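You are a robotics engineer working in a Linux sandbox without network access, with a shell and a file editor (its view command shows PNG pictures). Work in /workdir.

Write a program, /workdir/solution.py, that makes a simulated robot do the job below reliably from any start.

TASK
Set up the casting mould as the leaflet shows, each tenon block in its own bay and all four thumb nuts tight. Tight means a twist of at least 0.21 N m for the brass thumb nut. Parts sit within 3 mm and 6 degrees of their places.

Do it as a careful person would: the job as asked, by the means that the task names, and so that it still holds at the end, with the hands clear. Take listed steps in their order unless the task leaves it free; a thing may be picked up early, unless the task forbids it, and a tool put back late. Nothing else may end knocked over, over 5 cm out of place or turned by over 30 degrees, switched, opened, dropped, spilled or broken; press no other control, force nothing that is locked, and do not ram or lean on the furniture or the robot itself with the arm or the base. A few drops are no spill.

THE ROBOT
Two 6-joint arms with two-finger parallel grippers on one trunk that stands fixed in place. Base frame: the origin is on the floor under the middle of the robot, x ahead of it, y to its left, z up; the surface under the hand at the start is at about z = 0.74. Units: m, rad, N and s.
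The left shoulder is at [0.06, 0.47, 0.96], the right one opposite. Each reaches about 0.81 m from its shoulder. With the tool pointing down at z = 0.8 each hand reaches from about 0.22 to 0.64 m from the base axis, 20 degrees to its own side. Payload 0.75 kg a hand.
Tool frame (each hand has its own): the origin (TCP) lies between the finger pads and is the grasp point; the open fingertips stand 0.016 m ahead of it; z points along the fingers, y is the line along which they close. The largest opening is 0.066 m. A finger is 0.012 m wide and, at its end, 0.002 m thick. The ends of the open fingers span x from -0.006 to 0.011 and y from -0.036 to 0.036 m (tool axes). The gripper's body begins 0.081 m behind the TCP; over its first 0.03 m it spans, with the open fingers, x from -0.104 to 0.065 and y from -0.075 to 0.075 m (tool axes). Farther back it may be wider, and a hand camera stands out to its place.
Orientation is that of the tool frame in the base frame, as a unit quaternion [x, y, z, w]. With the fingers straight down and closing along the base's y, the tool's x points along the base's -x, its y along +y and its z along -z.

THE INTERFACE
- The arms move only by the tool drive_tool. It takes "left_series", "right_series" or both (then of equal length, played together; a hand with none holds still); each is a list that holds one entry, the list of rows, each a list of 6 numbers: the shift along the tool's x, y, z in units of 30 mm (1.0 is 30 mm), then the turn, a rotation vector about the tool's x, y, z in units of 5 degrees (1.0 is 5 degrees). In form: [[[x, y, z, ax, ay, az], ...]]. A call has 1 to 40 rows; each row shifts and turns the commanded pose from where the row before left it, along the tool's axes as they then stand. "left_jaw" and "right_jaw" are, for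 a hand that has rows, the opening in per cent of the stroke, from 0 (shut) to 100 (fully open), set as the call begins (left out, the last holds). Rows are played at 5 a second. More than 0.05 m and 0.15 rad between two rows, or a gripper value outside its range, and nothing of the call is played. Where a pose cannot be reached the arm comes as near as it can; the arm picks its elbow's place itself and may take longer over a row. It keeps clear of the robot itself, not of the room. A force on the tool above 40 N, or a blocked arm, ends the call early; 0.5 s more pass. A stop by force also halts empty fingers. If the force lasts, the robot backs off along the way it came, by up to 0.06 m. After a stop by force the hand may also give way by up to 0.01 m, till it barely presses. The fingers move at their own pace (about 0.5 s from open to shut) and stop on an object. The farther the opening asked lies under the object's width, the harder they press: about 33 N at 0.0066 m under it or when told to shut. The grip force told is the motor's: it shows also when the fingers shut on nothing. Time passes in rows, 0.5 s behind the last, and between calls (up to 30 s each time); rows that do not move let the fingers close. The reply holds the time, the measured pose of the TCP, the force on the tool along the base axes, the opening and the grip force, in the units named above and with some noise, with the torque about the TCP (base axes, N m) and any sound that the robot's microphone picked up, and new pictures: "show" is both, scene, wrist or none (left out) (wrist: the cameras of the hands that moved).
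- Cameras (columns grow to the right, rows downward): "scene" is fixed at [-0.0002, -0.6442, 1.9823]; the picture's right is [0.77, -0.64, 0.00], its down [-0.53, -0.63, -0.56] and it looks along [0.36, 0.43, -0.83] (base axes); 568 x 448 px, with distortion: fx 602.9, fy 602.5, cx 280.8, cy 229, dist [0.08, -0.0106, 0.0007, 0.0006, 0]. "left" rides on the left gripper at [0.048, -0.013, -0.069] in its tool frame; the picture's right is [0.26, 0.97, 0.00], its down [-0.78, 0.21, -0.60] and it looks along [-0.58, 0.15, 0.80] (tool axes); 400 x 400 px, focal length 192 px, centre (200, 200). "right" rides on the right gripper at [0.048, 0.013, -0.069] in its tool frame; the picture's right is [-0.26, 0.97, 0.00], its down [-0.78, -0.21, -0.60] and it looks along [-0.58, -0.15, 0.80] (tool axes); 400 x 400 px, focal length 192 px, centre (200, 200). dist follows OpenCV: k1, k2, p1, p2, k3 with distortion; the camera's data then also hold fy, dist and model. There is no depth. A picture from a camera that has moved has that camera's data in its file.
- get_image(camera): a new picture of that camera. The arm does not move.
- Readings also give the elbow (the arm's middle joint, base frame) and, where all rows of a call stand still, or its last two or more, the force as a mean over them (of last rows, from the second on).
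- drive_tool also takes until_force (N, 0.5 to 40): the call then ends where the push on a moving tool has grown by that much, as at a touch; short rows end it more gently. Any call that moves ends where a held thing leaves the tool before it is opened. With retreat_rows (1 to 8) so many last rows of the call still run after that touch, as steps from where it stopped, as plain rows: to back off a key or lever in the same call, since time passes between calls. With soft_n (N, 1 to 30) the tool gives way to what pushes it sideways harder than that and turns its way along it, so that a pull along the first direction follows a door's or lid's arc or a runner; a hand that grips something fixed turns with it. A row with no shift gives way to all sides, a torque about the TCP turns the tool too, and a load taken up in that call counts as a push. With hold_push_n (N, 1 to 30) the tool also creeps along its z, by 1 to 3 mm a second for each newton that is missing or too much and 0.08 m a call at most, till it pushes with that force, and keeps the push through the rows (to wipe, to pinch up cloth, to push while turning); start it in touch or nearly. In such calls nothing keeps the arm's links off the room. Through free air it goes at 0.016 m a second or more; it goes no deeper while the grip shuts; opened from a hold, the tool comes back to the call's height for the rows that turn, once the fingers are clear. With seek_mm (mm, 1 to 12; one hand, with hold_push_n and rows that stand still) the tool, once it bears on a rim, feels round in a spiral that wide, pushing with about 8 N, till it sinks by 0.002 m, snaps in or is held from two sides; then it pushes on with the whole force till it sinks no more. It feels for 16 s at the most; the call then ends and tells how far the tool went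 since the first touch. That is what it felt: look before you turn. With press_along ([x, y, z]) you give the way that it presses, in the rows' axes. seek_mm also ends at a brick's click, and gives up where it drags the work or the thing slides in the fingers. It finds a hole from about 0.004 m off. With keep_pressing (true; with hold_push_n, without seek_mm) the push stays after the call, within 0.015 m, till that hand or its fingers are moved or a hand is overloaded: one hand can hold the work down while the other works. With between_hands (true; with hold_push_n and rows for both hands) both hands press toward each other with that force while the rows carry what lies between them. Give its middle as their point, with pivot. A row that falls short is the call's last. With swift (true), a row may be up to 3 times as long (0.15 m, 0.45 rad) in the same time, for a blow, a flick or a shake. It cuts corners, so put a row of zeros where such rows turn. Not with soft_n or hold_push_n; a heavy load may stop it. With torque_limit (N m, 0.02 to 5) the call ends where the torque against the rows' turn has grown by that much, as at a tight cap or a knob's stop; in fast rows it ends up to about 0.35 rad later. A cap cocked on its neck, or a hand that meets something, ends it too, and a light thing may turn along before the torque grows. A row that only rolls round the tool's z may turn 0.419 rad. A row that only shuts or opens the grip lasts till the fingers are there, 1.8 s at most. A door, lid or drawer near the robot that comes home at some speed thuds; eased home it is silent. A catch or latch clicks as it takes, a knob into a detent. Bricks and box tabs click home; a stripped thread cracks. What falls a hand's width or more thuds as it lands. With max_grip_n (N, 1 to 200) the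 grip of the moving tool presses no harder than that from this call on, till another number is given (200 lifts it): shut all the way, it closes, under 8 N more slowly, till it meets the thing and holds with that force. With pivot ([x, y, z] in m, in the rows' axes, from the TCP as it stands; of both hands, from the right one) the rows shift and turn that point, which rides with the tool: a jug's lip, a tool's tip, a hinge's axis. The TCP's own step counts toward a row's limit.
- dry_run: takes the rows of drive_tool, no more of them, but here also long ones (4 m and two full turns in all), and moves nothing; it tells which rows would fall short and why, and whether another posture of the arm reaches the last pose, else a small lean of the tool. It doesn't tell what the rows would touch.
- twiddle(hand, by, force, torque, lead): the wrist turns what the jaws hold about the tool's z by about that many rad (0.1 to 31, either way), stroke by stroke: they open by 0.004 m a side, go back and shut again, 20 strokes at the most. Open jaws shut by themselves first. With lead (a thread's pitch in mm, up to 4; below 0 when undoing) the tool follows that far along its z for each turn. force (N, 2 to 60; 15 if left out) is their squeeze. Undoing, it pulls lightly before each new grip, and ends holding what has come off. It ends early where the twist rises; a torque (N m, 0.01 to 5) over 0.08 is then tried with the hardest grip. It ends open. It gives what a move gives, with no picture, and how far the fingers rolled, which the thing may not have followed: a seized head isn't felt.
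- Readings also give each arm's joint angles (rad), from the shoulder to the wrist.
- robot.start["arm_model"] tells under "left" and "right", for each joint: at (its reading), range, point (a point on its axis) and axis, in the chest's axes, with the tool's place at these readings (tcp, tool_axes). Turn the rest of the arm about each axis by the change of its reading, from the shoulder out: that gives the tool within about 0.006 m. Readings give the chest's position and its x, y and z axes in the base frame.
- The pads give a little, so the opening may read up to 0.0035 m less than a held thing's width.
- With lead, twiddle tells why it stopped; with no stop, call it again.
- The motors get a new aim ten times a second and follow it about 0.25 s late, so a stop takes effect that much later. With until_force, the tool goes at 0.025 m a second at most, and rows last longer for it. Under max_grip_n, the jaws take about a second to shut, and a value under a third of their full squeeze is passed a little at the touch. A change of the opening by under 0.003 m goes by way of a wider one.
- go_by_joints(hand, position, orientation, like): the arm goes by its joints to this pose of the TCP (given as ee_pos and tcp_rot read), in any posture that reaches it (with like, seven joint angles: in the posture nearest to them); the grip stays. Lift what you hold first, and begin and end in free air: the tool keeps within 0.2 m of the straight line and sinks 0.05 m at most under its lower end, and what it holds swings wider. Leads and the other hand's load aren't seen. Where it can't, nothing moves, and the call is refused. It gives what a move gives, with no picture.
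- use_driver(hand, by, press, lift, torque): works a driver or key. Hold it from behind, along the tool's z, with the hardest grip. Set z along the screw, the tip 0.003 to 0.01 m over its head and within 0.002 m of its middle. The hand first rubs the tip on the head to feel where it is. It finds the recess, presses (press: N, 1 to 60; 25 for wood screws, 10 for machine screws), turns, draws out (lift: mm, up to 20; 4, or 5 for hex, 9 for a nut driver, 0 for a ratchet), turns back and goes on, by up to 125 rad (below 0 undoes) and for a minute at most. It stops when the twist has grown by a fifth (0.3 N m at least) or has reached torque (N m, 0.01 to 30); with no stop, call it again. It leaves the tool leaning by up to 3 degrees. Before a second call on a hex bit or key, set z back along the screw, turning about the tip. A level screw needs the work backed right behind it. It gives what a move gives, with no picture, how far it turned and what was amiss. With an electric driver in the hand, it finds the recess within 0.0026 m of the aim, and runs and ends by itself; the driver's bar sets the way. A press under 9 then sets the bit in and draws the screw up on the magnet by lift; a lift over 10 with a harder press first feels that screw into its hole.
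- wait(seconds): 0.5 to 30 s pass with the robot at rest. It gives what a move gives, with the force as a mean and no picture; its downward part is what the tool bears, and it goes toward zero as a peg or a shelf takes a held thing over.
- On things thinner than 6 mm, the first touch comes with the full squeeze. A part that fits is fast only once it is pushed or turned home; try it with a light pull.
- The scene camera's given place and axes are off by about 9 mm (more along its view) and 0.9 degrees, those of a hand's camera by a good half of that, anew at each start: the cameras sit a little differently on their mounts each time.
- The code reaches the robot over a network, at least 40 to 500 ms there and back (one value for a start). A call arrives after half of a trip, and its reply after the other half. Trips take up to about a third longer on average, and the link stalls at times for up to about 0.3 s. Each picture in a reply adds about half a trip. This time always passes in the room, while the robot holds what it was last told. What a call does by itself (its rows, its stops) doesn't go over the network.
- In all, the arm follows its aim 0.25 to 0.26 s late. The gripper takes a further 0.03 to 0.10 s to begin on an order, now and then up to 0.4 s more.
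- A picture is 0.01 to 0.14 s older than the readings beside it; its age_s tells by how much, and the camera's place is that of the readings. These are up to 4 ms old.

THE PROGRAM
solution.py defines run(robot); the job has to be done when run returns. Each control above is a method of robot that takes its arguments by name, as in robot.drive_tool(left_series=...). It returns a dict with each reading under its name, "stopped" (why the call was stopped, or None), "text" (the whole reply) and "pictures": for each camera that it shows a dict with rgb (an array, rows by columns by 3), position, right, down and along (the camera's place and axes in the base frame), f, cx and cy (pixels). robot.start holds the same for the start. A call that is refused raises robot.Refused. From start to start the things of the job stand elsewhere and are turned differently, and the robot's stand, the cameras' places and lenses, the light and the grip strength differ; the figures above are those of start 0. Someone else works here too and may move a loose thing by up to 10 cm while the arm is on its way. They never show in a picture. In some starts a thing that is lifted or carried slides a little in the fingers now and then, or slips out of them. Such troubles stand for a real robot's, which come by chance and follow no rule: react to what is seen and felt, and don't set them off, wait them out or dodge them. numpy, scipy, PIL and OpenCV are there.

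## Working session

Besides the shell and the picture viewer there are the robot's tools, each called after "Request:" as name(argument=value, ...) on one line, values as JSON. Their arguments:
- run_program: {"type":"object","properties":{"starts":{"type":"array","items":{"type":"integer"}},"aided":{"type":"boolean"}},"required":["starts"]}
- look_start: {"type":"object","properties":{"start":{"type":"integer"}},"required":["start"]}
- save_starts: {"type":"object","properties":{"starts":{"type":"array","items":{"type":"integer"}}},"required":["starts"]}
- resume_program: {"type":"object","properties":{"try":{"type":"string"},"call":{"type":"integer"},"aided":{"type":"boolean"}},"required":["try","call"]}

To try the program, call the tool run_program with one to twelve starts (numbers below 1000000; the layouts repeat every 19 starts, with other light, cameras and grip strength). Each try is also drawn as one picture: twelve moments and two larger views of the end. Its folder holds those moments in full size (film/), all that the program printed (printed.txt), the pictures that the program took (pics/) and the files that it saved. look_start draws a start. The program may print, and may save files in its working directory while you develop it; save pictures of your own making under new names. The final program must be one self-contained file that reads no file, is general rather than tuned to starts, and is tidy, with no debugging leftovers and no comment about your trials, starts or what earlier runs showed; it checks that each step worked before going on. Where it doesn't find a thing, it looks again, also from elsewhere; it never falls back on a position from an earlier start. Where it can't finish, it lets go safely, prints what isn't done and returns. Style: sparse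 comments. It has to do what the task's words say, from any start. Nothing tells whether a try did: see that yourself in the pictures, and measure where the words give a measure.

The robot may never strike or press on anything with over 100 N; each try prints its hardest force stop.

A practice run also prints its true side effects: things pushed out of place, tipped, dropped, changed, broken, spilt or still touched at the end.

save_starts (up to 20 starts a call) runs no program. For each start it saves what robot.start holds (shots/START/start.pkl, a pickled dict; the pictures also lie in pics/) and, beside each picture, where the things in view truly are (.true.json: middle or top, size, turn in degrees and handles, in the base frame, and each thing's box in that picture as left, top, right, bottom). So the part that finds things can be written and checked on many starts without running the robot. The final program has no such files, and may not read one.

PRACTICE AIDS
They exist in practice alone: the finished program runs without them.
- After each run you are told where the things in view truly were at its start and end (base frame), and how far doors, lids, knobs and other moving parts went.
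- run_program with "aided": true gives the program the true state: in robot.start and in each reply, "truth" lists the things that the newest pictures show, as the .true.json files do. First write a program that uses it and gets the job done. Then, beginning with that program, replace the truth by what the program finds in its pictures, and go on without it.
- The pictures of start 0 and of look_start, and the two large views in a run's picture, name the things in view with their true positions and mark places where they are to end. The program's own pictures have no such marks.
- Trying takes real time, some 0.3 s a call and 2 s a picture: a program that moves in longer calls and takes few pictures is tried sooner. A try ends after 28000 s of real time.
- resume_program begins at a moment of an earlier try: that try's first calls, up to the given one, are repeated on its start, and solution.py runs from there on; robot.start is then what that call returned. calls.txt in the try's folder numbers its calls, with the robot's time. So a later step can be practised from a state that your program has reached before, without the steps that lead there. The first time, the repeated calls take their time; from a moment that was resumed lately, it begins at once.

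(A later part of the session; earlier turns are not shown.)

Request:
run_program(starts=[3,10,4])

```text
start 3: the program ran to its end; ended at 629 s after 360 calls; force stops 0; side effects: none; picture: runs/018_start3/film.png
truly, at the start (base frame, m): red tenon block middle [0.497, -0.4, 0.756], turned 165.0 degrees; green tenon block middle [0.31, -0.202, 0.756], turned -18.0 degrees; blue tenon block middle [0.349, -0.338, 0.762], turned 165.0 degrees; yellow end wall middle [0.581, 0.277, 0.775], turned -90.0 degrees; yellow end wall middle [0.628, 0.277, 0.775], turned -90.0 degrees; white bay wall middle [0.397, 0.277, 0.773], turned -90.0 degrees; white bay wall middle [0.442, 0.277, 0.773], turned -90.0 degrees; white bay wall middle [0.487, 0.277, 0.773], turned -90.0 degrees; white bay wall middle [0.532, 0.277, 0.773], turned -90.0 degrees; aluminium clamp bar middle [0.51, -0.127, 0.768], turned -90.0 degrees; aluminium clamp bar middle [0.51, -0.183, 0.768], turned -90.0 degrees; thick red washer middle [0.363, -0.153, 0.751], turned 21.0 degrees; thick red washer middle [0.412, -0.356, 0.756], turned -108.0 degrees; thick red washer middle [0.49, -0.325, 0.756], turned -70.0 degrees; thick red washer middle [0.337, -0.277, 0.744], turned -117.0 degrees; brass thumb nut middle [0.338, -0.055, 0.748], turned 172.0 degrees
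truly, at the end (base frame, m): red tenon block middle [0.497, -0.4, 0.756], turned 165.0 degrees; green tenon block middle [0.31, -0.202, 0.756], turned -18.0 degrees; blue tenon block middle [0.537, 0.069, 0.788], turned -91.0 degrees; yellow end wall middle [0.581, 0.277, 0.775], turned -90.0 degrees; yellow end wall middle [0.628, 0.277, 0.775], turned -90.0 degrees; aluminium clamp bar middle [0.51, -0.127, 0.768], turned -90.0 degrees; aluminium clamp bar middle [0.51, -0.183, 0.768], turned -90.0 degrees; thick red washer middle [0.363, -0.153, 0.751], turned 21.0 degrees; thick red washer middle [0.412, -0.356, 0.756], turned -108.0 degrees; thick red washer middle [0.49, -0.325, 0.756], turned -70.0 degrees; thick red washer middle [0.337, -0.277, 0.744], turned -117.0 degrees; brass thumb nut middle [0.338, -0.055, 0.748], turned 172.0 degrees; brass thumb nut middle [0.59, -0.386, 0.748], turned 9.0 degrees; black mould base middle [0.495, 0.023, 0.802], turned -90.0 degrees; mould parts board middle [0.515, 0.022, 0.757], turned -90.0 degrees; mould leaflet middle [0.79, -0.018, 0.873], turned -91.0 degrees
seated 0 troubles 5 cpu 102

start 10: the program ran to its end; ended at 876 s after 495 calls; force stops 0; side effects: tenon blue is still touched; picture: runs/018_start10/film.png
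truly, at the start (base frame, m): red tenon block middle [0.719, -0.271, 0.756], turned -163.0 degrees; green tenon block middle [0.378, -0.359, 0.756], turned 37.0 degrees; blue tenon block middle [0.319, -0.12, 0.756], turned 165.0 degrees; yellow end wall middle [0.581, 0.327, 0.775], turned -90.0 degrees; yellow end wall middle [0.628, 0.327, 0.775], turned -90.0 degrees; white bay wall middle [0.397, 0.327, 0.773], turned -90.0 degrees; white bay wall middle [0.442, 0.327, 0.773], turned -90.0 degrees; white bay wall middle [0.487, 0.327, 0.773], turned -90.0 degrees; white bay wall middle [0.532, 0.327, 0.773], turned -90.0 degrees; aluminium clamp bar middle [0.51, -0.077, 0.768], turned -90.0 degrees; aluminium clamp bar middle [0.51, -0.133, 0.768], turned -90.0 degrees; thick red washer middle [0.608, -0.4, 0.744], turned -130.0 degrees; thick red washer middle [0.578, -0.211, 0.756], turned 169.0 degrees; thick red washer middle [0.298, -0.27, 0.744], turned 107.0 degrees; thick red washer middle [0.251, -0.007, 0.744], turned 161.0 degrees; brass thumb nut middle [0.588, -0.323, 0.755], turned -179.0 degrees
truly, at the end (base frame, m): red tenon block middle [0.719, -0.271, 0.756], turned -163.0 degrees; green tenon block middle [0.378, -0.359, 0.756], turned 37.0 degrees; blue tenon block middle [0.265, 0.268, 0.801], turned -149.0 degrees; yellow end wall middle [0.581, 0.327, 0.775], turned -90.0 degrees; yellow end wall middle [0.628, 0.327, 0.775], turned -90.0 degrees; white bay wall middle [0.397, 0.327, 0.773], turned -90.0 degrees; white bay wall middle [0.442, 0.327, 0.773], turned -90.0 degrees; white bay wall middle [0.487, 0.327, 0.773], turned -90.0 degrees; white bay wall middle [0.532, 0.327, 0.773], turned -90.0 degrees; aluminium clamp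 bar middle [0.51, -0.077, 0.768], turned -90.0 degrees; aluminium clamp bar middle [0.51, -0.133, 0.768], turned -90.0 degrees; thick red washer middle [0.608, -0.4, 0.744], turned -130.0 degrees; thick red washer middle [0.578, -0.211, 0.756], turned 169.0 degrees; thick red washer middle [0.298, -0.27, 0.744], turned 107.0 degrees; thick red washer middle [0.251, -0.007, 0.744], turned 161.0 degrees; brass thumb nut middle [0.588, -0.323, 0.755], turned -179.0 degrees
seated 0 troubles 6 cpu 71

start 4: the program ran to its end; ended at 881 s after 549 calls; force stops 0; side effects: none; picture: runs/018_start4/film.png
truly, at the start (base frame, m): red tenon block middle [0.35, -0.262, 0.756], turned 158.0 degrees; green tenon block middle [0.425, -0.238, 0.768], turned -82.0 degrees; blue tenon block middle [0.561, -0.252, 0.768], turned -113.0 degrees; yellow end wall middle [0.631, 0.277, 0.775], turned -90.0 degrees; yellow end wall middle [0.678, 0.277, 0.775], turned -90.0 degrees; white bay wall middle [0.447, 0.277, 0.773], turned -90.0 degrees; white bay wall middle [0.492, 0.277, 0.773], turned -90.0 degrees; white bay wall middle [0.537, 0.277, 0.773], turned -90.0 degrees; white bay wall middle [0.582, 0.277, 0.773], turned -90.0 degrees; aluminium clamp bar middle [0.56, -0.127, 0.768], turned -90.0 degrees; aluminium clamp bar middle [0.665, -0.415, 0.746], turned -85.0 degrees; thick red washer middle [0.411, -0.355, 0.75], turned -130.0 degrees; thick red washer middle [0.326, -0.162, 0.744], turned 98.0 degrees; thick red washer middle [0.534, -0.173, 0.756], turned -130.0 degrees; thick red washer middle [0.337, 0.018, 0.744], turned 109.0 degrees; brass thumb nut middle [0.734, -0.262, 0.748], turned -41.0 degrees
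truly, at the end (base frame, m): red tenon block middle [0.35, -0.262, 0.756], turned 158.0 degrees; green tenon block middle [0.425, -0.238, 0.768], turned -82.0 degrees; blue tenon block middle [0.589, 0.072, 0.785], turned -89.0 degrees; yellow end wall middle [0.631, 0.277, 0.775], turned -90.0 degrees; yellow end wall middle [0.678, 0.277, 0.775], turned -90.0 degrees; white bay wall middle [0.447, 0.277, 0.773], turned -90.0 degrees; white bay wall middle [0.582, 0.277, 0.773], turned -90.0 degrees; aluminium clamp bar middle [0.56, -0.127, 0.768], turned -90.0 degrees; aluminium clamp bar middle [0.665, -0.415, 0.746], turned -85.0 degrees; thick red washer middle [0.41, -0.355, 0.75], turned -129.0 degrees; thick red washer middle [0.326, -0.162, 0.744], turned 98.0 degrees; thick red washer middle [0.534, -0.173, 0.756], turned -130.0 degrees; thick red washer middle [0.337, 0.018, 0.744], turned 109.0 degrees; brass thumb nut middle [0.734, -0.262, 0.748], turned -41.0 degrees; brass thumb nut middle [0.621, -0.314, 0.76], turned -91.0 degrees; brass thumb nut middle [0.382, 0.223, 0.748], turned 147.0 degrees
seated 0 troubles 1 cpu 51
```

```bash
cd /workdir; ls runs | tail -20; for s in 3 10 4; do echo == $s; grep -v '^ *File\|^    ' runs/018_start$s/trace.txt | cut -c1-200 | sed -n 3,50p; done
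```

```text
012_start1
012_start3
013_start3
014_start3
015_start0
015_start3
016_start1
016_start10
016_start2
016_start3
016_start4
016_start8
017_start1
017_start10
017_start3
017_start4
017_start8
018_start10
018_start3
018_start4
== 3
29 t41 plan blue tenon block [-147.0, -360.0, 12.0] tilt19 right c2.5 lean25 [0.0, -0.0, -0.0] stop
31 t55  look#0 cam [0.51] drift [0.3]
31 t55  confirm True fit0.60 [1.7, -1.2, -3.3][-4.5, 1.9, -1.9]
33 t59  land [1.2, 0.9]
37 t65  look#1 cam [0.53] drift [0.3] held[0.7, 0.73, 0.73][1.2, 1.22, 1.23] [0.2, -0.5, -0.2][-0.0, -0.4, -0.2] at [-145.2, -359.3, 51.3] w44.3
37 t65  taken [-1.8, -0.5, -1.0][-0.0, -0.6, -0.2]
37 t65 put down
39 t68  look#2 cam [0.5] drift [0.2] held[0.73, 0.74, 0.74][1.22, 1.23, 1.23] [-0.0, 0.0, 0.5][-0.1, 0.3, 0.0] at [-226.9, -119.9, 29.6] w44.3
41 t72  land [3.5, 1.3]
45 t78 SNAP blue tenon block at (46, 47) mm on the plate
45 t78 plan blue tenon block [-226.0, -120.0, 4.0] tilt0 left c0.3 lean20 [0.0, -0.0, 0.0] direct
48 t87  look#3 cam [0.46] drift [0.4]
48 t87  confirm True fit0.54 [-3.0, -0.8, -0.1][0.1, -0.0, -0.4]
50 t91  land [3.2, 0.4]
54 t96  look#4 cam [0.48] drift [0.4] held[0.58, 0.58, 0.58][1.02, 1.02, 1.02] [-1.7, 0.4, -1.1][0.2, 0.5, -0.2] at [-229.3, -121.6, 50.6] w43.9
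54 t96  taken [-3.5, 0.4, -1.9][0.2, 0.3, -0.2]
54 t96 insert blue tenon block at (46, 47) mm on the plate
56 t101  look#5 cam [0.76] drift [0.2] held[0.28, 0.28, 0.29][0.74, 0.74, 0.74] [0.6, -0.1, 0.8][-0.1, -0.6, 0.0] at [46.7, 48.3, 57.0] w43.9
56 t101   sunk [-19.0, -18.8, -19.3, -19.0]
57 t103  land [3.2]
58 t105  land [0.9]
59 t107   peck [-1.1, 1.1, -0.5][-0.3, -0.5, -0.3]
60 t109   peck [-0.4, 0.6, -0.3][-0.4, -0.6, -0.3]
61 t111   peck [-1.1, 0.2, -0.5][-0.4, -0.4, -0.2]
62 t114   peck [0.3, 0.3, -0.6][-0.4, -0.4, -0.1]
63 t114  look#6 cam [0.68] drift [0.3] held[0.32, 0.32, 0.32][0.81, 0.81, 0.8] [0.5, -0.1, 0.1][0.0, -0.2, 0.0] at [45.8, 47.5, 37.1] w43.9
63 t114   sunk [0.6, 0.9, 0.8, 1.1]
64 t116   peck [-0.1, -0.0, -0.8][-0.3, -0.7, -0.3]
65 t118   peck [0.9, -0.3, -1.9][-0.2, -0.5, 0.2]
66 t121   peck [0.8, 0.4, -2.0][-0.1, -0.5, -0.0]
67 t121  look#7 cam [0.67] drift [0.1] held[0.33, 0.34, 0.33][0.82, 0.82, 0.82] [0.0, -0.0, 0.1][0.0, 0.0, 0.0] at [46.8, 47.9, 36.0] w43.9
67 t121   sunk [1.9, 2.1, 1.9, 2.2]
69 t122  look#8 cam [0.77] drift [0.3] held[0.28, 0.28, 0.31][0.76, 0.76, 0.79] [-0.2, -0.0, 0.2][-0.0, 0.2, -0.1] at [49.3, 46.7, 47.8] w43.9
70 t125   peck [0.5, 1.2, -1.0][-0.1, -0.4, 0.0]
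71 t127   peck [0.5, 0.8, -1.1][-0.1, -0.6, -0.2]
72 t129   peck [0.4, -0.1, -1.0][-0.1, -0.7, -0.0]
73 t131   peck [-1.3, -1.4, -0.8][-0.4, -0.3, -0.0]
74 t131  look#9 cam [0.7] drift [0.2] held[0.33, 0.33, 0.32][0.81, 0.82, 0.81] [0.2, -0.1, -0.1][0.0, -0.2, 0.1] at [44.2, 46.1, 37.3] w43.9
74 t131   sunk [0.4, 0.7, 0.7, 0.9]
75 t134   peck [-0.5, -1.0, -1.0][-0.3, -0.4, -0.1]
76 t136   peck [0.4, -0.6, -1.1][-0.2, -0.5, -0.2]
77 t138   peck [0.7, 0.3, -1.3][-0.1, -0.5, 0.2]
78 t140   peck [1.1, 0.5, -1.9][-0.0, -0.4, -0.0]
79 t140  look#10 cam [0.68] drift [0.2] held[0.33, 0.33, 0.33][0.82, 0.82, 0.82] [0.0, 0.0, -0.1][-0.0, 0.0, 0.0] at [46.6, 48.1, 36.2] w43.9
79 t140   sunk [1.7, 1.9, 1.6, 1.8]
81 t142  look#11 cam [0.76] drift [0.2] held[0.26, 0.27, 0.26][0.74, 0.75, 0.74] [-0.3, 0.1, -0.0][-0.0, -0.0, -0.1] at [48.8, 47.2, 46.8] w43.9
82 t145   peck [-0.3, 0.1, -0.9][-0.2, -0.5, 0.0]
83 t147   peck [0.4, 0.5, -1.3][-0.1, -0.5, 0.1]
== 10
29 t44 plan blue tenon block [-176.0, -193.0, 4.0] tilt0 left c0.5 lean30 [0.0, -0.0, 0.0] direct
31 t56  look#0 cam [0.54] drift [0.3]
31 t56  confirm False fit0.39 [0.0, 0.0, 0.0][0.0, 0.0, 0.0]
31 t56 plan blue tenon block [-237.0, -187.0, 4.0] tilt0 left c1.1 lean40 [0.0, 7.0, 0.0] direct
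33 t59  look#1 cam [0.5] drift [0.4]
33 t59  confirm True fit0.44 [-0.0, -0.2, 0.2][0.1, 0.0, -0.3]
37 t68  land [2.3, 1.9, 1.7, 2.2]
41 t73  look#2 cam [0.54] drift [0.3] held[0.49, 0.49, 0.49][0.91, 0.91, 0.91] [1.5, -0.2, -0.9][-0.0, -0.5, -0.1] at [-241.4, -183.8, 44.6] w43.8
41 t73  taken [1.2, -0.2, -1.4][-0.0, -0.5, -0.1]
41 t73 insert blue tenon block at (46, 47) mm on the plate
43 t80  look#3 cam [0.72] drift [0.2] held[0.29, 0.3, 0.43][0.59, 0.62, 0.7] [-2.0, 0.1, -3.6][0.2, 8.5, -0.1] at [43.8, 47.9, 62.8] w43.8
43 t80   sunk [-22.7, -27.5, -22.6, -27.4]
44 t83  land [0.7]
45 t85  land [1.0]
46 t87   peck [1.2, 1.7, -2.1][0.1, -0.4, 0.1]
47 t87  look#4 cam [0.66] drift [0.3] held[0.41, 0.42, 0.42][0.46, 0.46, 0.47] [0.0, -0.1, 0.2][0.1, 0.1, -0.1] at [46.9, 48.1, 37.3] w43.8
47 t87   sunk [0.6, 0.8, 0.5, 0.8]
48 t90   peck [1.0, -2.0, 2.6][-0.4, -0.7, 0.2]
49 t92   peck [1.4, 1.3, -0.9][-0.1, -0.7, -0.0]
50 t94   peck [0.1, -2.7, 2.7][-0.6, -0.8, -0.4]
51 t97   peck [0.9, 0.0, 1.7][-0.3, -0.8, -0.0]
52 t97  look#5 cam [0.65] drift [0.2] held[0.25, 0.25, 0.25][0.33, 0.33, 0.33] [0.1, -0.0, -0.1][-0.1, -0.1, 0.1] at [45.9, 46.8, 41.4] w43.8
52 t97   sunk [-3.7, -3.2, -3.6, -3.1]
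53 t100   peck [0.3, -1.2, 2.4][-0.5, -0.7, 0.2]
54 t102   peck [1.2, 1.8, -0.7][0.0, -0.6, 0.1]
55 t105   peck [-1.1, -0.6, 2.2][-0.2, -0.9, 0.0]
56 t107   peck [0.1, 0.3, 1.7][-0.3, -0.6, 0.1]
57 t107  look#6 cam [0.65] drift [0.7] held[0.27, 0.36, 0.28][0.36, 0.43, 0.36] [0.1, -0.0, -0.2][0.0, -3.4, -0.0] at [45.3, 46.4, 42.2] w43.8
57 t107   sunk [-5.4, -3.2, -5.2, -3.0]
58 t110   peck [-0.8, -0.9, 2.4][-0.2, -0.9, 0.1]
59 t112   peck [0.6, 1.8, -1.7][-0.1, -0.7, 0.1]
60 t114   peck [-1.2, -2.1, 2.5][-0.3, -0.6, -0.1]
61 t117   peck [0.9, 1.8, -1.5][-0.1, -0.4, 0.2]
62 t117  look#7 cam [0.65] drift [1.1] held[0.35, 0.29, 0.34][0.51, 0.42, 0.51] [0.3, -0.1, 0.4][0.0, -0.1, -0.0] at [46.5, 48.1, 38.1] w43.8
62 t117   sunk [-0.3, -0.0, -0.1, 0.1]
63 t120   peck [0.7, -1.5, 2.3][-0.7, -0.9, 0.2]
64 t122   peck [-0.1, -1.4, 2.5][-0.2, -1.0, -0.2]
65 t124   peck [0.8, 1.8, -1.9][-0.1, -0.7, 0.1]
66 t127   peck [0.8, 1.9, -1.6][-0.5, -0.6, 0.1]
67 t127  look#8 cam [0.64] drift [1.8] held[0.42, 0.44, 0.45][0.6, 0.63, 0.63] [0.5, 0.1, 0.8][0.1, 2.7, -0.1] at [46.7, 48.4, 36.9] w43.8
67 t127   sunk [1.4, 0.2, 1.8, 0.7]
69 t129  look#9 cam [0.63] drift [2.7] held[0.33, 0.33, 0.33][0.55, 0.55, 0.55] [-0.6, -0.2, -1.0][-0.1, -2.6, 0.1] at [44.8, 49.1, 42.4] w43.8
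70 t131   peck [-0.1, -1.2, 2.9][-0.2, -0.9, -0.1]
71 t134   peck [1.0, 1.6, -1.4][-0.4, -0.7, 0.1]
72 t136   peck [0.6, -2.4, 2.7][-0.8, -1.0, 0.0]
73 t138   peck [-0.8, -0.8, 2.8][-0.1, -1.0, -0.4]
74 t138  look#10 cam [0.6] drift [2.7] held[0.39, 0.39, 0.39][0.58, 0.57, 0.59] [0.1, -0.0, 1.3][-0.0, 2.8, 0.0] at [45.5, 45.7, 41.2] w43.8
74 t138   sunk [-2.8, -3.8, -2.7, -3.7]
== 4
29 t41 plan blue tenon block [16.0, -274.0, 16.0] tilt0 right c2.5 lean0 [0.0, 0.0, -0.0] stop
31 t54  look#0 cam [0.59] drift [0.2]
31 t54  confirm True fit0.44 [-0.4, -0.0, -0.3][0.0, -0.1, 0.3]
35 t62  land [2.4, 1.5, 1.7, 0.4]
39 t68  look#1 cam [0.55] drift [0.1] held[0.43, 0.43, 0.43][0.78, 0.78, 0.78] [-0.7, 1.1, 0.8][0.2, 0.7, 0.1] at [16.9, -273.6, 59.9] w30.7
39 t68  taken [0.2, 1.1, 1.2][0.2, 0.9, 0.1]
39 t68 put down
41 t72  look#2 cam [0.5] drift [0.1] held[0.46, 0.45, 0.45][0.91, 0.9, 0.91] [-0.2, -0.1, -0.2][-0.1, -0.0, 0.1] at [-187.2, -115.8, 26.7] w30.7
42 t74  land [1.0]
46 t80 SNAP blue tenon block at (46, 47) mm on the plate
46 t80 plan blue tenon block [-184.0, -121.0, 4.0] tilt0 left c0.5 lean30 [0.0, -0.0, 0.0] direct
49 t90  look#3 cam [0.49] drift [0.5]
49 t90  confirm True fit0.40 [1.0, -0.8, -0.5][0.0, 0.1, -0.8]
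53 t98  land [4.4, 1.6, 2.1, 2.2]
57 t103  look#4 cam [0.42] drift [0.4] held[0.45, 0.46, 0.46][0.9, 0.91, 0.91] [-1.2, 0.8, -0.3][0.0, 0.6, 0.4] at [-183.1, -118.1, 42.7] w43.9
57 t103  taken [-1.8, 0.8, 0.2][0.0, 0.4, 0.4]
57 t103 insert blue tenon block at (46, 47) mm on the plate
59 t108  look#5 cam [0.66] drift [0.5] held[0.39, 0.39, 0.38][0.78, 0.79, 0.78] [-0.2, 0.0, -1.5][0.1, 1.0, -0.2] at [45.0, 49.1, 60.1] w43.9
59 t108   sunk [-21.8, -22.5, -21.7, -22.4]
60 t110  land [4.4]
61 t112  land [0.9]
62 t114   peck [0.1, 0.6, 0.5][-0.5, -0.8, -0.2]
63 t116   peck [-1.0, -1.4, 1.2][-0.4, -0.6, -0.4]
64 t118   peck [-0.2, 0.6, 0.6][-0.2, -0.5, 0.1]
65 t121   peck [-0.2, 0.4, 0.5][-0.2, -0.3, 0.1]
66 t121  look#6 cam [0.65] drift [0.4] held[0.35, 0.35, 0.35][0.82, 0.82, 0.82] [-0.3, 0.1, -0.0][-0.1, -0.4, 0.0] at [46.2, 47.5, 37.8] w43.9
66 t121   sunk [-0.1, 0.3, 0.1, 0.5]
67 t123   peck [-1.6, 0.5, 0.7][-0.2, -0.6, -0.1]
68 t126   peck [0.7, 0.5, -0.2][-0.2, -0.3, -0.0]
69 t128   peck [0.9, 0.8, -2.4][-0.3, -0.4, 0.2]
70 t128  look#7 cam [0.61] drift [0.3] held[0.14, 0.36, 0.35][0.57, 0.82, 0.81] [0.2, -0.1, -0.3][0.0, 0.6, -0.0] at [46.5, 47.5, 35.3] w43.9
70 t128   sunk [2.6, 2.4, 2.9, 2.7]
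70 t128   in [2.6, 2.4, 2.9, 2.7]
74 t132  look#8 cam [0.63] drift [0.3]
74 t132  NOT SEATED blue tenon block at (46, 47) mm on the plate [0.34, 0.44][0.77, 0.86] [1.1, 0.8, -2.0][-1.4, 2.8, -0.9] fit0.44
74 t132 SNAP blue tenon block at (46, 47) mm on the plate
74 t132 plan blue tenon block [47.0, 48.0, 32.0] tilt3 left c0.5 lean27 [0.0, 0.0, 0.0] direct
76 t134  look#9 cam [0.64] drift [0.4]
76 t134  confirm True fit0.30 [-7.3, 1.1, 5.9][1.4, -2.8, 1.5]
80 t142  land [5.1, 1.8, 1.2, 1.0]
85 t148  look#10 cam [0.7] drift [0.3] held[0.22, 0.32, 0.39][0.53, 0.63, 0.69] [-4.4, 0.6, 7.1][0.2, 1.9, 0.2] at [46.7, 47.3, 75.5] w43.9
85 t148  taken [-4.4, 0.6, 5.7][0.2, 2.0, 0.2]
85 t148 insert blue tenon block at (46, 47) mm on the plate
87 t150  look#11 cam [0.7] drift [0.3] held[0.37, 0.37, 0.37][0.77, 0.77, 0.78] [-0.2, 0.3, 0.2][0.0, -0.2, -0.0] at [44.5, 46.0, 58.3] w43.9
87 t150   sunk [-20.2, -20.3, -20.2, -20.4]
88 t152  land [3.2]
89 t154  land [0.4]
90 t156   peck [-0.0, -0.3, 0.2][-0.2, -0.5, -0.2]
```

```bash
cd /workdir; wc -l src/*.py; cat src/h_job.py
```

```text
    90 src/a_base.py
   149 src/b_shapes.py
   259 src/c_vision.py
   191 src/d_parts.py
   419 src/e_world.py
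   298 src/f_arm.py
   335 src/g_plan.py
   417 src/h_job.py
  2158 total

# ---------------------------------------------------------------- the job

# Targets of the first looks, for the left hand: x, y and distance in mm; swing, tilt and roll in degrees.
SURVEY = [(-180, 300, 300, 0, 0, 0), (0, 400, 300, 0, 10, -30), (200, 320, 300, 0, 20, 0), (20, 200, 270, -30, 10, 20),
          (40, 20, 270, 10, 35, 0), (0, 20, 300, -30, 20, -35), (-30, 30, 260, 30, 10, 40), (-170, 20, 300, 20, 0, 0),
          (-190, 170, 300, 0, 0, 0)]
PECK = 4.5 * MM


def about_pinch(cov, grip):
    """Covariance of a held part's nudge, given that of one about the point where it is pinched."""
    J = np.eye(6)
    J[:3, 3:] = np.cross(np.eye(3), grip[:3, 3] - PINCH).T
    return J @ cov @ J.T


def squared_up(kind, grip):
    """Where a part lies in the hand once the closing fingers have centred and aligned it."""
    across = grip[1, :3]
    normal = unit(across * [1, 1, 0]) if kind.is_round else np.sign(across) * (np.abs(across) == np.abs(across).max())
    axis = np.cross(grip[:3, :3] @ normal, [0, 1, 0])
    grip = pose(PINCH, rot(unit(axis) * np.arcsin(min(norm(axis), 1)))) @ pose(-PINCH) @ grip
    grip[1, 3] = 0
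    return grip


class Job:
    def __init__(self, robot):
        self.robot, self.world, self.steps = robot, World(), leaflet_steps()
        self.seats = [seat for step in self.steps for seat in step]
        self.arms, self.mishap = [Arm(robot, name) for name in ('left', 'right')], np.zeros(3)

    # ------------------------------------------------ moving and looking

    def other(self, arm):
        return self.arms[arm is self.arms[0]]

    def loads(self, *arms):
        return [Body(arm.held.shape, arm.tool() @ arm.grip) for arm in arms if arm.held]

    def travel(self, arm, end, jaw=None):
        """Go to a posture. The other arm makes way if it is near the route, or near what lies below its end."""
        other, low = self.other(arm), arm.solve(shifted(arm.tool(end), -0.07 * UP))
        if min(room_at(arm, q, 66, other.bodies()) for q in (end, low)) > 0.025 and self.move(arm, end, jaw):
            return
        parked = self.move(other, PARKED) or self.move(arm, PARKED) and self.move(other, PARKED)
        if not (parked and self.move(arm, end, jaw)):
            raise Trouble(f'no clear way for the {arm.name} arm')

    def move(self, arm, end, jaw=None):
        """Go to a posture if there is a clear way. Gives whether there was."""
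        if arm.adrift:
            arm.anchor(arm.q - lag(arm.q, -1))
        if np.allclose(arm.wanted, end):
            return True
        other = self.other(arm)
        stations = route(arm, arm.q, end, max(arm.opening, jaw or 0), self.world.scene() + other.bodies() + self.loads(other))
        if stations is None:
            return False
        stations = [arm.wanted] + stations
        arm.drift, arm.trim, arm.landings = np.eye(4), np.zeros(6), 0
        arm.follow([q for a, b in zip(stations, stations[1:]) for q in ramp(a, b)] + [end], jaw)
        return True

    def look(self, *arms):
        """Take pictures with the hands' cameras, and learn from them where the hands and the first one's load are."""
        views, scene = [], self.world.scene()
        for arm in arms:
            view, other = arm.picture(), self.other(arm)
            arm.add_fix(view, arm.place_view(view, scene + other.bodies() + self.loads(other))[0])
            arm.drift = view.T @ inv(arm.camera(view.q)[0])
            view.hand = view.hand[:1] + other.bodies()
            view.sort_colours(scene + self.loads(*self.arms))
            views.append(view)
        if arms[0].held:
            self.check_hold(arms[0], views)
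        for view in views:
            view.hand += self.loads(*self.arms)
        return views

    def check_hold(self, arm, views):
        """Find how the held part lies in the fingers: about as before, turned between the pads, or slid."""
        part, tool, found = arm.held, arm.tool(), []
        turn = np.kron(np.eye(2), tool[:3, :3])
        if arm.opening < arm.width - 5:
            raise Trouble(f'the {part.kind.name} has slipped out of the fingers')
        for shift, angle in ((0.9, 1.0), (1.0, 7), (4.5, 7)):
            part.T = tool @ arm.hold
            cov = about_pinch(spread((shift, 0.4, shift), (0.5, angle, 0.5)), arm.hold)
            fit = locate_body(part, views, self.world.scene() + [part], turn @ cov @ turn.T)[1]
            found.append((fit, part.kind.nearest(part.T, tool @ arm.hold)))
        best = np.argmax(self.world.judge(part, views, *zip(*found)) - np.array([0, 0.06, 0.09]) / len(views) ** 2)
        part.fit, part.T = found[best]
        arm.grip = inv(tool) @ part.T
        if best:
            arm.hold = arm.grip

    def watch(self, arm, sights, postures):
        """Post the other arm where it sees some points while this one works in some postures. Gives who can look."""
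        other = self.other(arm)
        scene = self.world.scene() + [body for q in postures for body in arm.bodies(q)]
        near = norm(other.camera(other.q)[0][:3, 3] - np.mean(sights, 0)) < 0.36
        if near and room_at(other, other.q, 66, scene) > 0.02 and in_sight(other, other.q, sights, scene) == 1:
            return arm, other
        swing = (12 if other.name == 'left' else -12) * DEG
        q = viewpoint(other, sights, (0.24, 0.28, 0.33, 0.39), scene, swing, 10 * DEG, np.array([0, -50, 50]) * DEG)
        if q is not None and (self.move(other, q, 66) or self.move(other, PARKED) and self.move(other, q, 66)):
            return arm, other
        self.move(other, PARKED)
        return (arm,)

    def overview(self):
        """The scene camera's picture, with what the dark arms hide now filled in from the first one."""
        first, picture = self.robot.start['pictures']['scene']['rgb'], self.robot.get_image(camera='scene')['pictures']['scene']
        lighter = cv2.blur(first.sum(2) / (picture['rgb'].sum(2) + 1.0), (3, 3)) > 1.1
        return {**picture, 'rgb': np.where(lighter[..., None], first, picture['rgb'])}

    def survey(self):
        for arm in self.arms:
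            arm.anchor(PARKED)
            arm.wanted = PARKED
        tries = [(*find_tray(picture), picture) for picture in (self.overview(), self.robot.start['pictures']['scene'])]
        frame, _, picture = tries[0] if tries[0][1] > 0.8 * tries[1][1] else tries[1]
        above, ROOM.T = Sight(picture), inv(frame)
        above.T = inv(frame) @ above.T
        locate_camera(above, LANDMARKS, FURNITURE, spread(10, 0.9))
        above.sort_colours(FURNITURE)
        self.world.find_leaflet([above])
        views = []
        for arm in self.arms:
            arm.origin = inv(frame) @ arm.shoulder
        for arm, side in zip(self.arms, (1, -1)):
            taken = []
            for x, y, distance, swing, tilt, roll in SURVEY:
                q = viewpoint(arm, np.array([(x, side * y, 0)]) * MM, [distance * MM], FURNITURE,
                              side * swing * DEG, tilt * DEG, [side * roll * DEG])
                if q is not None:
                    self.travel(arm, q, 66)
                    taken.append(arm.picture())
            if arm.calibrate(taken) < 4:
                raise Trouble(f'the {arm.name} camera does not find the tray')
            self.move(arm, PARKED)
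            views += taken
        ROOM.T = shifted(ROOM.T, np.mean([arm.errors[6:9] for arm in self.arms], 0))
        for view in views:
            view.sort_colours(FURNITURE)
        self.world.find_leaflet(views + [above])
        self.world.check_racks(views + [above])
        for view in views:
            self.world.absorb(view)
        self.world.review(views)
        return views

    # ------------------------------------------------ taking and putting down

    def choose(self, seat):
        """The loose part that is easiest to bring to a seat, and the plan for it."""
        if not self.world.loose(seat.kind):
            self.search(seat.kind)
        parts = sorted(self.world.loose(seat.kind), key=lambda part: norm(part.T[:3, 3] - seat.T[:3, 3]))
        for quick in (True, False):
            plans = [(plan_for(self.arms, part, seat, self.world.scene(part), quick), part) for part in parts]
            plans = [(plan, part) for plan, part in plans if plan and (plan.cost < 4 or not quick)]
            if plans:
                return min(plans, key=lambda entry: entry[0].cost)
        raise Trouble(f'no {seat.kind.name} is found within reach')

    def approach(self, seat):
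        """Hover over a part for a seat, once a close look agrees with the plan. Gives both."""
        for _ in range(5):
            plan, part = self.choose(seat)
            expected = part.T
            self.travel(plan.arm, plan.arm.solve(shifted(plan.tool, HOVER * UP)), 66)
            view, = self.look(plan.arm)
            there = self.world.confirm(part, view)
            self.world.absorb(view, part)
            self.world.prune()
            if there and part in self.world.parts:
                part.T = part.kind.nearest(part.T, expected)
                plan.tool, change = part.T @ inv(expected) @ plan.tool, gap(expected, part.T)
                fits = hand_room(plan.tool, plan.opening, self.world.scene(), MM) > (-2 * MM if plan.cost > 10 else 0.2 * MM)
                if fits and norm(change[:3]) < 0.015 and norm(change[3:]) < 0.2 and np.isfinite(strain(plan.arm.solve(plan.tool))):
                    return plan, part
                part.T = part.kind.upright(part.T)
        raise Trouble(f'the {seat.kind.name} is not where it seemed to be')

    def take(self, plan, part):
        arm, kind = plan.arm, part.kind
        top = part.T[2, 3] + kind.depth(-part.T[:3, :3])
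        over = shifted(plan.tool, (top + 5 * MM - apply(plan.tool, TIPS)[:, 2].min()) * UP)
        arm.land(over, TIPS, 1.2 * MM, 4, plan.opening)
        arm.glide(plan.tool, 4 * MM)
        high = apply(arm.tool(), PINCH)[2] - apply(plan.tool, PINCH)[2]
        if high > 0.7 * MM:
            arm.press(min(high, 4 * MM))
        if arm.miss(plan.tool, TIPS) > 3 * MM or apply(arm.tool(), PINCH)[2] - apply(plan.tool, PINCH)[2] > 2.5 * MM:
            raise Trouble(f'the fingers did not get down round the {kind.name}')
        tool = arm.tool()
        arm.set_jaw(0, 3)
        if not plan.width - 4.5 < arm.opening < plan.opening - 4:
            arm.set_jaw(plan.opening)
            raise Trouble(f'the fingers did not close on the {kind.name}')
        self.world.parts.remove(part)
        arm.held, arm.width = part, plan.width
        arm.hold = arm.grip = squared_up(kind, inv(tool) @ part.T)
        arm.glide(shifted(arm.tool(arm.wanted), HOVER * UP), 9 * MM)
        self.look(arm)

    def let_go(self, arm, opening, rise=HOVER):
        """Open the fingers and lift them clear. Gives the part, which is in the world again."""
        part = arm.held
        part.T, part.views, part.racked = arm.tool() @ arm.grip, [], False
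        arm.relax()
        arm.set_jaw(opening)
        arm.held = None
        self.world.parts.append(part)
        arm.glide(shifted(arm.tool(arm.wanted), rise * UP), 7 * MM)
        return part

    def put_down(self, arm, stop):
        """Set the held part on a free spot, as near as may be to the pose `stop`."""
        kind = arm.held.kind
        site = staging_site([arm], kind, self.world.scene(), 0.6 * MM, inv(arm.grip)[None])
        if stop is not None:
            site.cost[0, :, 0] += [norm(gap(stop, T) * np.repeat([60, 8], 3)) for T in site.poses]
        k = site.best(0, 0, arm.width) if len(site.poses) else None
        if k is None:
            raise Trouble(f'no place to put the {kind.name} down')
        self.travel(arm, arm.solve(shifted(site.tool(k, 0), 0.025 * UP)))
        self.look(arm)
        tool = site.poses[k] @ inv(arm.grip)
        arm.land(shifted(tool, 6 * MM * UP), TIPS, 2 * MM, 2)
        arm.press(0.009)
        part = self.let_go(arm, site.allows(k, 0))
        part.T = kind.upright(lying_flat(kind, part.T, Ground(self.world.scene(part), part.T[:3, 3])))

    # ------------------------------------------------ fitting

    def sunk(self, arm, seat):
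        """How far the corners of the held part's underside are past the mouth of its seat."""
        kind = seat.kind
        corners = apply(kind.upright(arm.tool() @ arm.grip), kind.half * CORNERS[::2] * [*[0.4 if kind.is_round else 1] * 2, 1])
        return seat.T[2, 3] - kind.half[2] + seat.entry - corners[:, 2]

    def follow_slots(self, seat, views):
        """The end walls have play in their grooves: aim a bay wall at its slots as they stand."""
        ends = []
        for end in self.steps[1]:
            end.part.T = end.T.copy()
            locate_body(end.part, views, self.world.scene(), spread((0.5, 0.6, 0.1), (1.0, 0.1, 0.3)))
            slot = min(SLOTS, key=lambda x: abs(apply(end.T, [x * MM, 0, 0])[0] - seat.T[0, 3]))
            ends.append(apply(end.part.T, np.array([slot, 1.6, 23]) * MM))
        along = ends[1] - ends[0]
        seat.T = pose((*np.mean(ends, 0)[:2], seat.T[2, 3]), rot_z(np.arctan2(along[1], along[0])))

    def release_pose(self, arm, seat):
        """Where the held part is to be let go, the pose in which it meets its seat's mouth, and the jaw's opening."""
        site = seat_site([arm], seat, self.world.scene(), 0.4 * MM, inv(arm.grip)[None])
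        now = arm.tool() @ arm.grip
        if norm(now[:2, 3] - seat.T[:2, 3]) < 0.02:
            site.cost[0, :, 0] += [3 * norm(gap(now, T)[3:]) for T in site.poses]
        k = site.best(0, 0, arm.width)
        if k is None:
            raise Trouble(f'the {seat.kind.name} cannot be put in as it is held')
        goal = site.poses[k]
        rise = seat.T[2, 3] + seat.entry - goal[2, 3]
        return goal, shifted(goal, rise * seat.kind.upright(goal)[:3, 2]), site.allows(k, 0)

    def peck(self, arm, seat, mouth):
        """Set the held part down lightly on its seat's mouth a few times, until it sinks in. Gives whether it did."""
        T, ends = mouth @ inv(arm.grip), apply(arm.grip, seat.kind.half * [(-1, 0, 0), (1, 0, 0)])
        way = arm.give(T, mouth[:3, 3] - seat.kind.half[2] * UP)
        while arm.landings < 2:
            arm.land(shifted(T, -(9 - 3 * arm.landings) * MM * way), ends, 0, 1, way=way)
        for _ in range(4):
            arm.descend(T, way, PECK)
            if self.sunk(arm, seat).mean() > 0.45 * PECK:
                return True
            here = arm.tool() @ arm.grip
            arm.correct(nudged(here, gap(here, mouth) * [1, 1, 0, 0, 0, 1]) @ inv(arm.grip))
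        return False

    def slide_in(self, arm, seat, goal, mouth, eyes):
        """Take a part that has entered on down in growing steps, while every corner follows. Gives whether they did."""
        way, depth, sent = unit(gap(mouth, goal)[:3]), norm(gap(mouth, goal)[:3]), PECK
        while self.sunk(arm, seat).min() > 0.5 * min(sent, depth):
            if sent >= depth:
                return True
            sent = min(3 * sent, depth)
            arm.glide(shifted(mouth, sent * way) @ inv(arm.grip), 4 * MM)
            self.look(*eyes)
        return False

    def insert(self, arm, seat):
        kind, eyes = seat.kind, None
        for _ in range(14):
            goal, mouth, opening = self.release_pose(arm, seat)
            off = gap(arm.tool() @ arm.grip, mouth)
            if eyes is None or norm(off[:2]) > 0.012 or norm(off[3:]) > 0.3:
                poses = [shifted(mouth, 0.022 * UP) @ inv(arm.grip), goal @ inv(arm.grip)]
                self.travel(arm, arm.solve(poses[0]))
                sights = apply(kind.upright(mouth), kind.half * [(-0.9, 0, 0.3), (0.9, 0, 0.3), (0, 0, -1)])
                eyes = (arm,) if kind in BLOCKS else self.watch(arm, sights, arm.solve(np.array(poses + [shifted(poses[0], 0.03 * UP)])))
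            else:
                self.peck(arm, seat, mouth)
            views = self.look(*eyes)
            if self.slide_in(arm, seat, goal, mouth, eyes):
                part = self.let_go(arm, opening, HOVER + (mouth[2, 3] - goal[2, 3]) / 2)
                self.check_seat(seat, part, self.look(*eyes))
                return
            if self.sunk(arm, seat).max() > 1.5 * MM:
                arm.glide(shifted(arm.tool(), (self.sunk(arm, seat).max() + 6 * MM) * UP), 4 * MM)
                views = self.look(*eyes)
            if kind is BAY_WALL:
                self.follow_slots(seat, views)
        raise Trouble(f'the {kind.name} does not go in')

    def check_seat(self, seat, part, views):
        if self.world.is_seated(part, seat, views):
            part.T, part.seat, seat.part = seat.T.copy(), seat, part
        else:
            part.seat, seat.part, part.views, self.mishap = None, None, views, seat.T[:3, 3]
            if self.world.coverage_in(part, views) < 0.45:
                self.world.parts.remove(part)

    def fill(self, seat):
        plan, part = self.approach(seat)
        self.take(plan, part)
        if plan.direct:
            self.insert(plan.arm, seat)
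        else:
            self.put_down(plan.arm, plan.stop)

    # ------------------------------------------------ putting things right

    def look_at(self, spot, swing=0.0):
        """Take in the things round a point with a hand that can see it. Gives the view, or None."""
        for arm in sorted(self.arms, key=lambda arm: norm(arm.base[:3, 3] - spot) + np.sign(arm.base[1, 3]) * swing / 4):
            q = viewpoint(arm, spot[None], (0.22, 0.27, 0.33), self.world.scene(), swing, 15 * DEG, np.array([0, -40, 40]) * DEG)
            if q is not None:
                self.travel(arm, q, 66)
                view, = self.look(arm)
                self.world.absorb(view)
                self.world.prune()
                return view
        return None

    def search(self, kind):
        """Look about, first where something went amiss, until no part of a kind is missing."""
        spots = [np.array([x, y, 0]) * MM for x in (-190, 0, 190) for y in (-480, -320, -160, 0, 160, 320)]
        spots = [self.mishap] + sorted(spots, key=lambda spot: norm(spot - self.mishap))
        for swing, spot in itertools.product(np.array([0, 40, -40]) * DEG, spots):
            if kind not in self.world.missing():
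                return
            known = list(self.world.parts)
            view = self.look_at(np.r_[spot[:2], level_under(np.r_[spot[:2], 0.2], self.world.scene(LEAFLET)).clip(0)], swing)
            for part in [part for part in self.world.parts if part not in known]:
                views = [view, self.look_at(part.T[:3, 3], swing - np.sign(swing + 0.1) * 45 * DEG) or view]
                if part in self.world.parts:
                    self.world.review(views, [part])

    def inspect(self):
        """Check the parts in the mould from two sides."""
        views = list(filter(None, (self.look_at(0.05 * UP, swing * DEG) for swing in (-25, 25))))
        for seat in self.seats:
            if seat.part and views:
                self.check_seat(seat, seat.part, views)

    def back_off(self, arm):
        """Lift a hand clear of what is near it. If its load holds it back, that is let go."""
        if arm.held and arm.opening < arm.width - 5:
            arm.held = None
        if not arm.held and arm.opening < 5:
            arm.set_jaw(12)
        for _ in range(4):
            if room_at(arm, arm.q, arm.opening, self.world.scene()) > 0.015:
                break
            try:
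                arm.glide(shifted(arm.tool(), 0.022 * UP), 6 * MM)
            except Trouble:
                if arm.held and arm.opening > arm.width - 5:
                    self.let_go(arm, arm.width + 8)
                raise

    def recover(self):
        for arm in self.arms:
            self.back_off(arm)
        for arm in self.arms:
            if arm.held:
                self.look(arm)
                self.put_down(arm, None)
        if any(seat.part for seat in self.seats):
            self.inspect()
        for kind in self.world.missing():
            self.search(kind)

    def assemble(self, seats):
        """Fill the seats in their order, starting afresh after each mishap. Gives whether that is done."""
        troubled, setbacks = False, dict.fromkeys(seats, 0)
        while troubled or not all(seat.part for seat in seats):
            seat = next((seat for seat in seats if not seat.part), seats[-1])
            setbacks[seat] += 1
            if setbacks[seat] > 16:
                return False
            try:
                if troubled:
                    self.recover()
                else:
                    self.fill(seat)
                troubled = False
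            except (Trouble, self.robot.Refused) as trouble:
                print(f'{seat}: {trouble}')
                if not troubled:
                    self.mishap = min((arm.tool()[:3, 3] for arm in self.arms), key=lambda place: place[2])
                troubled = True
        return True
```

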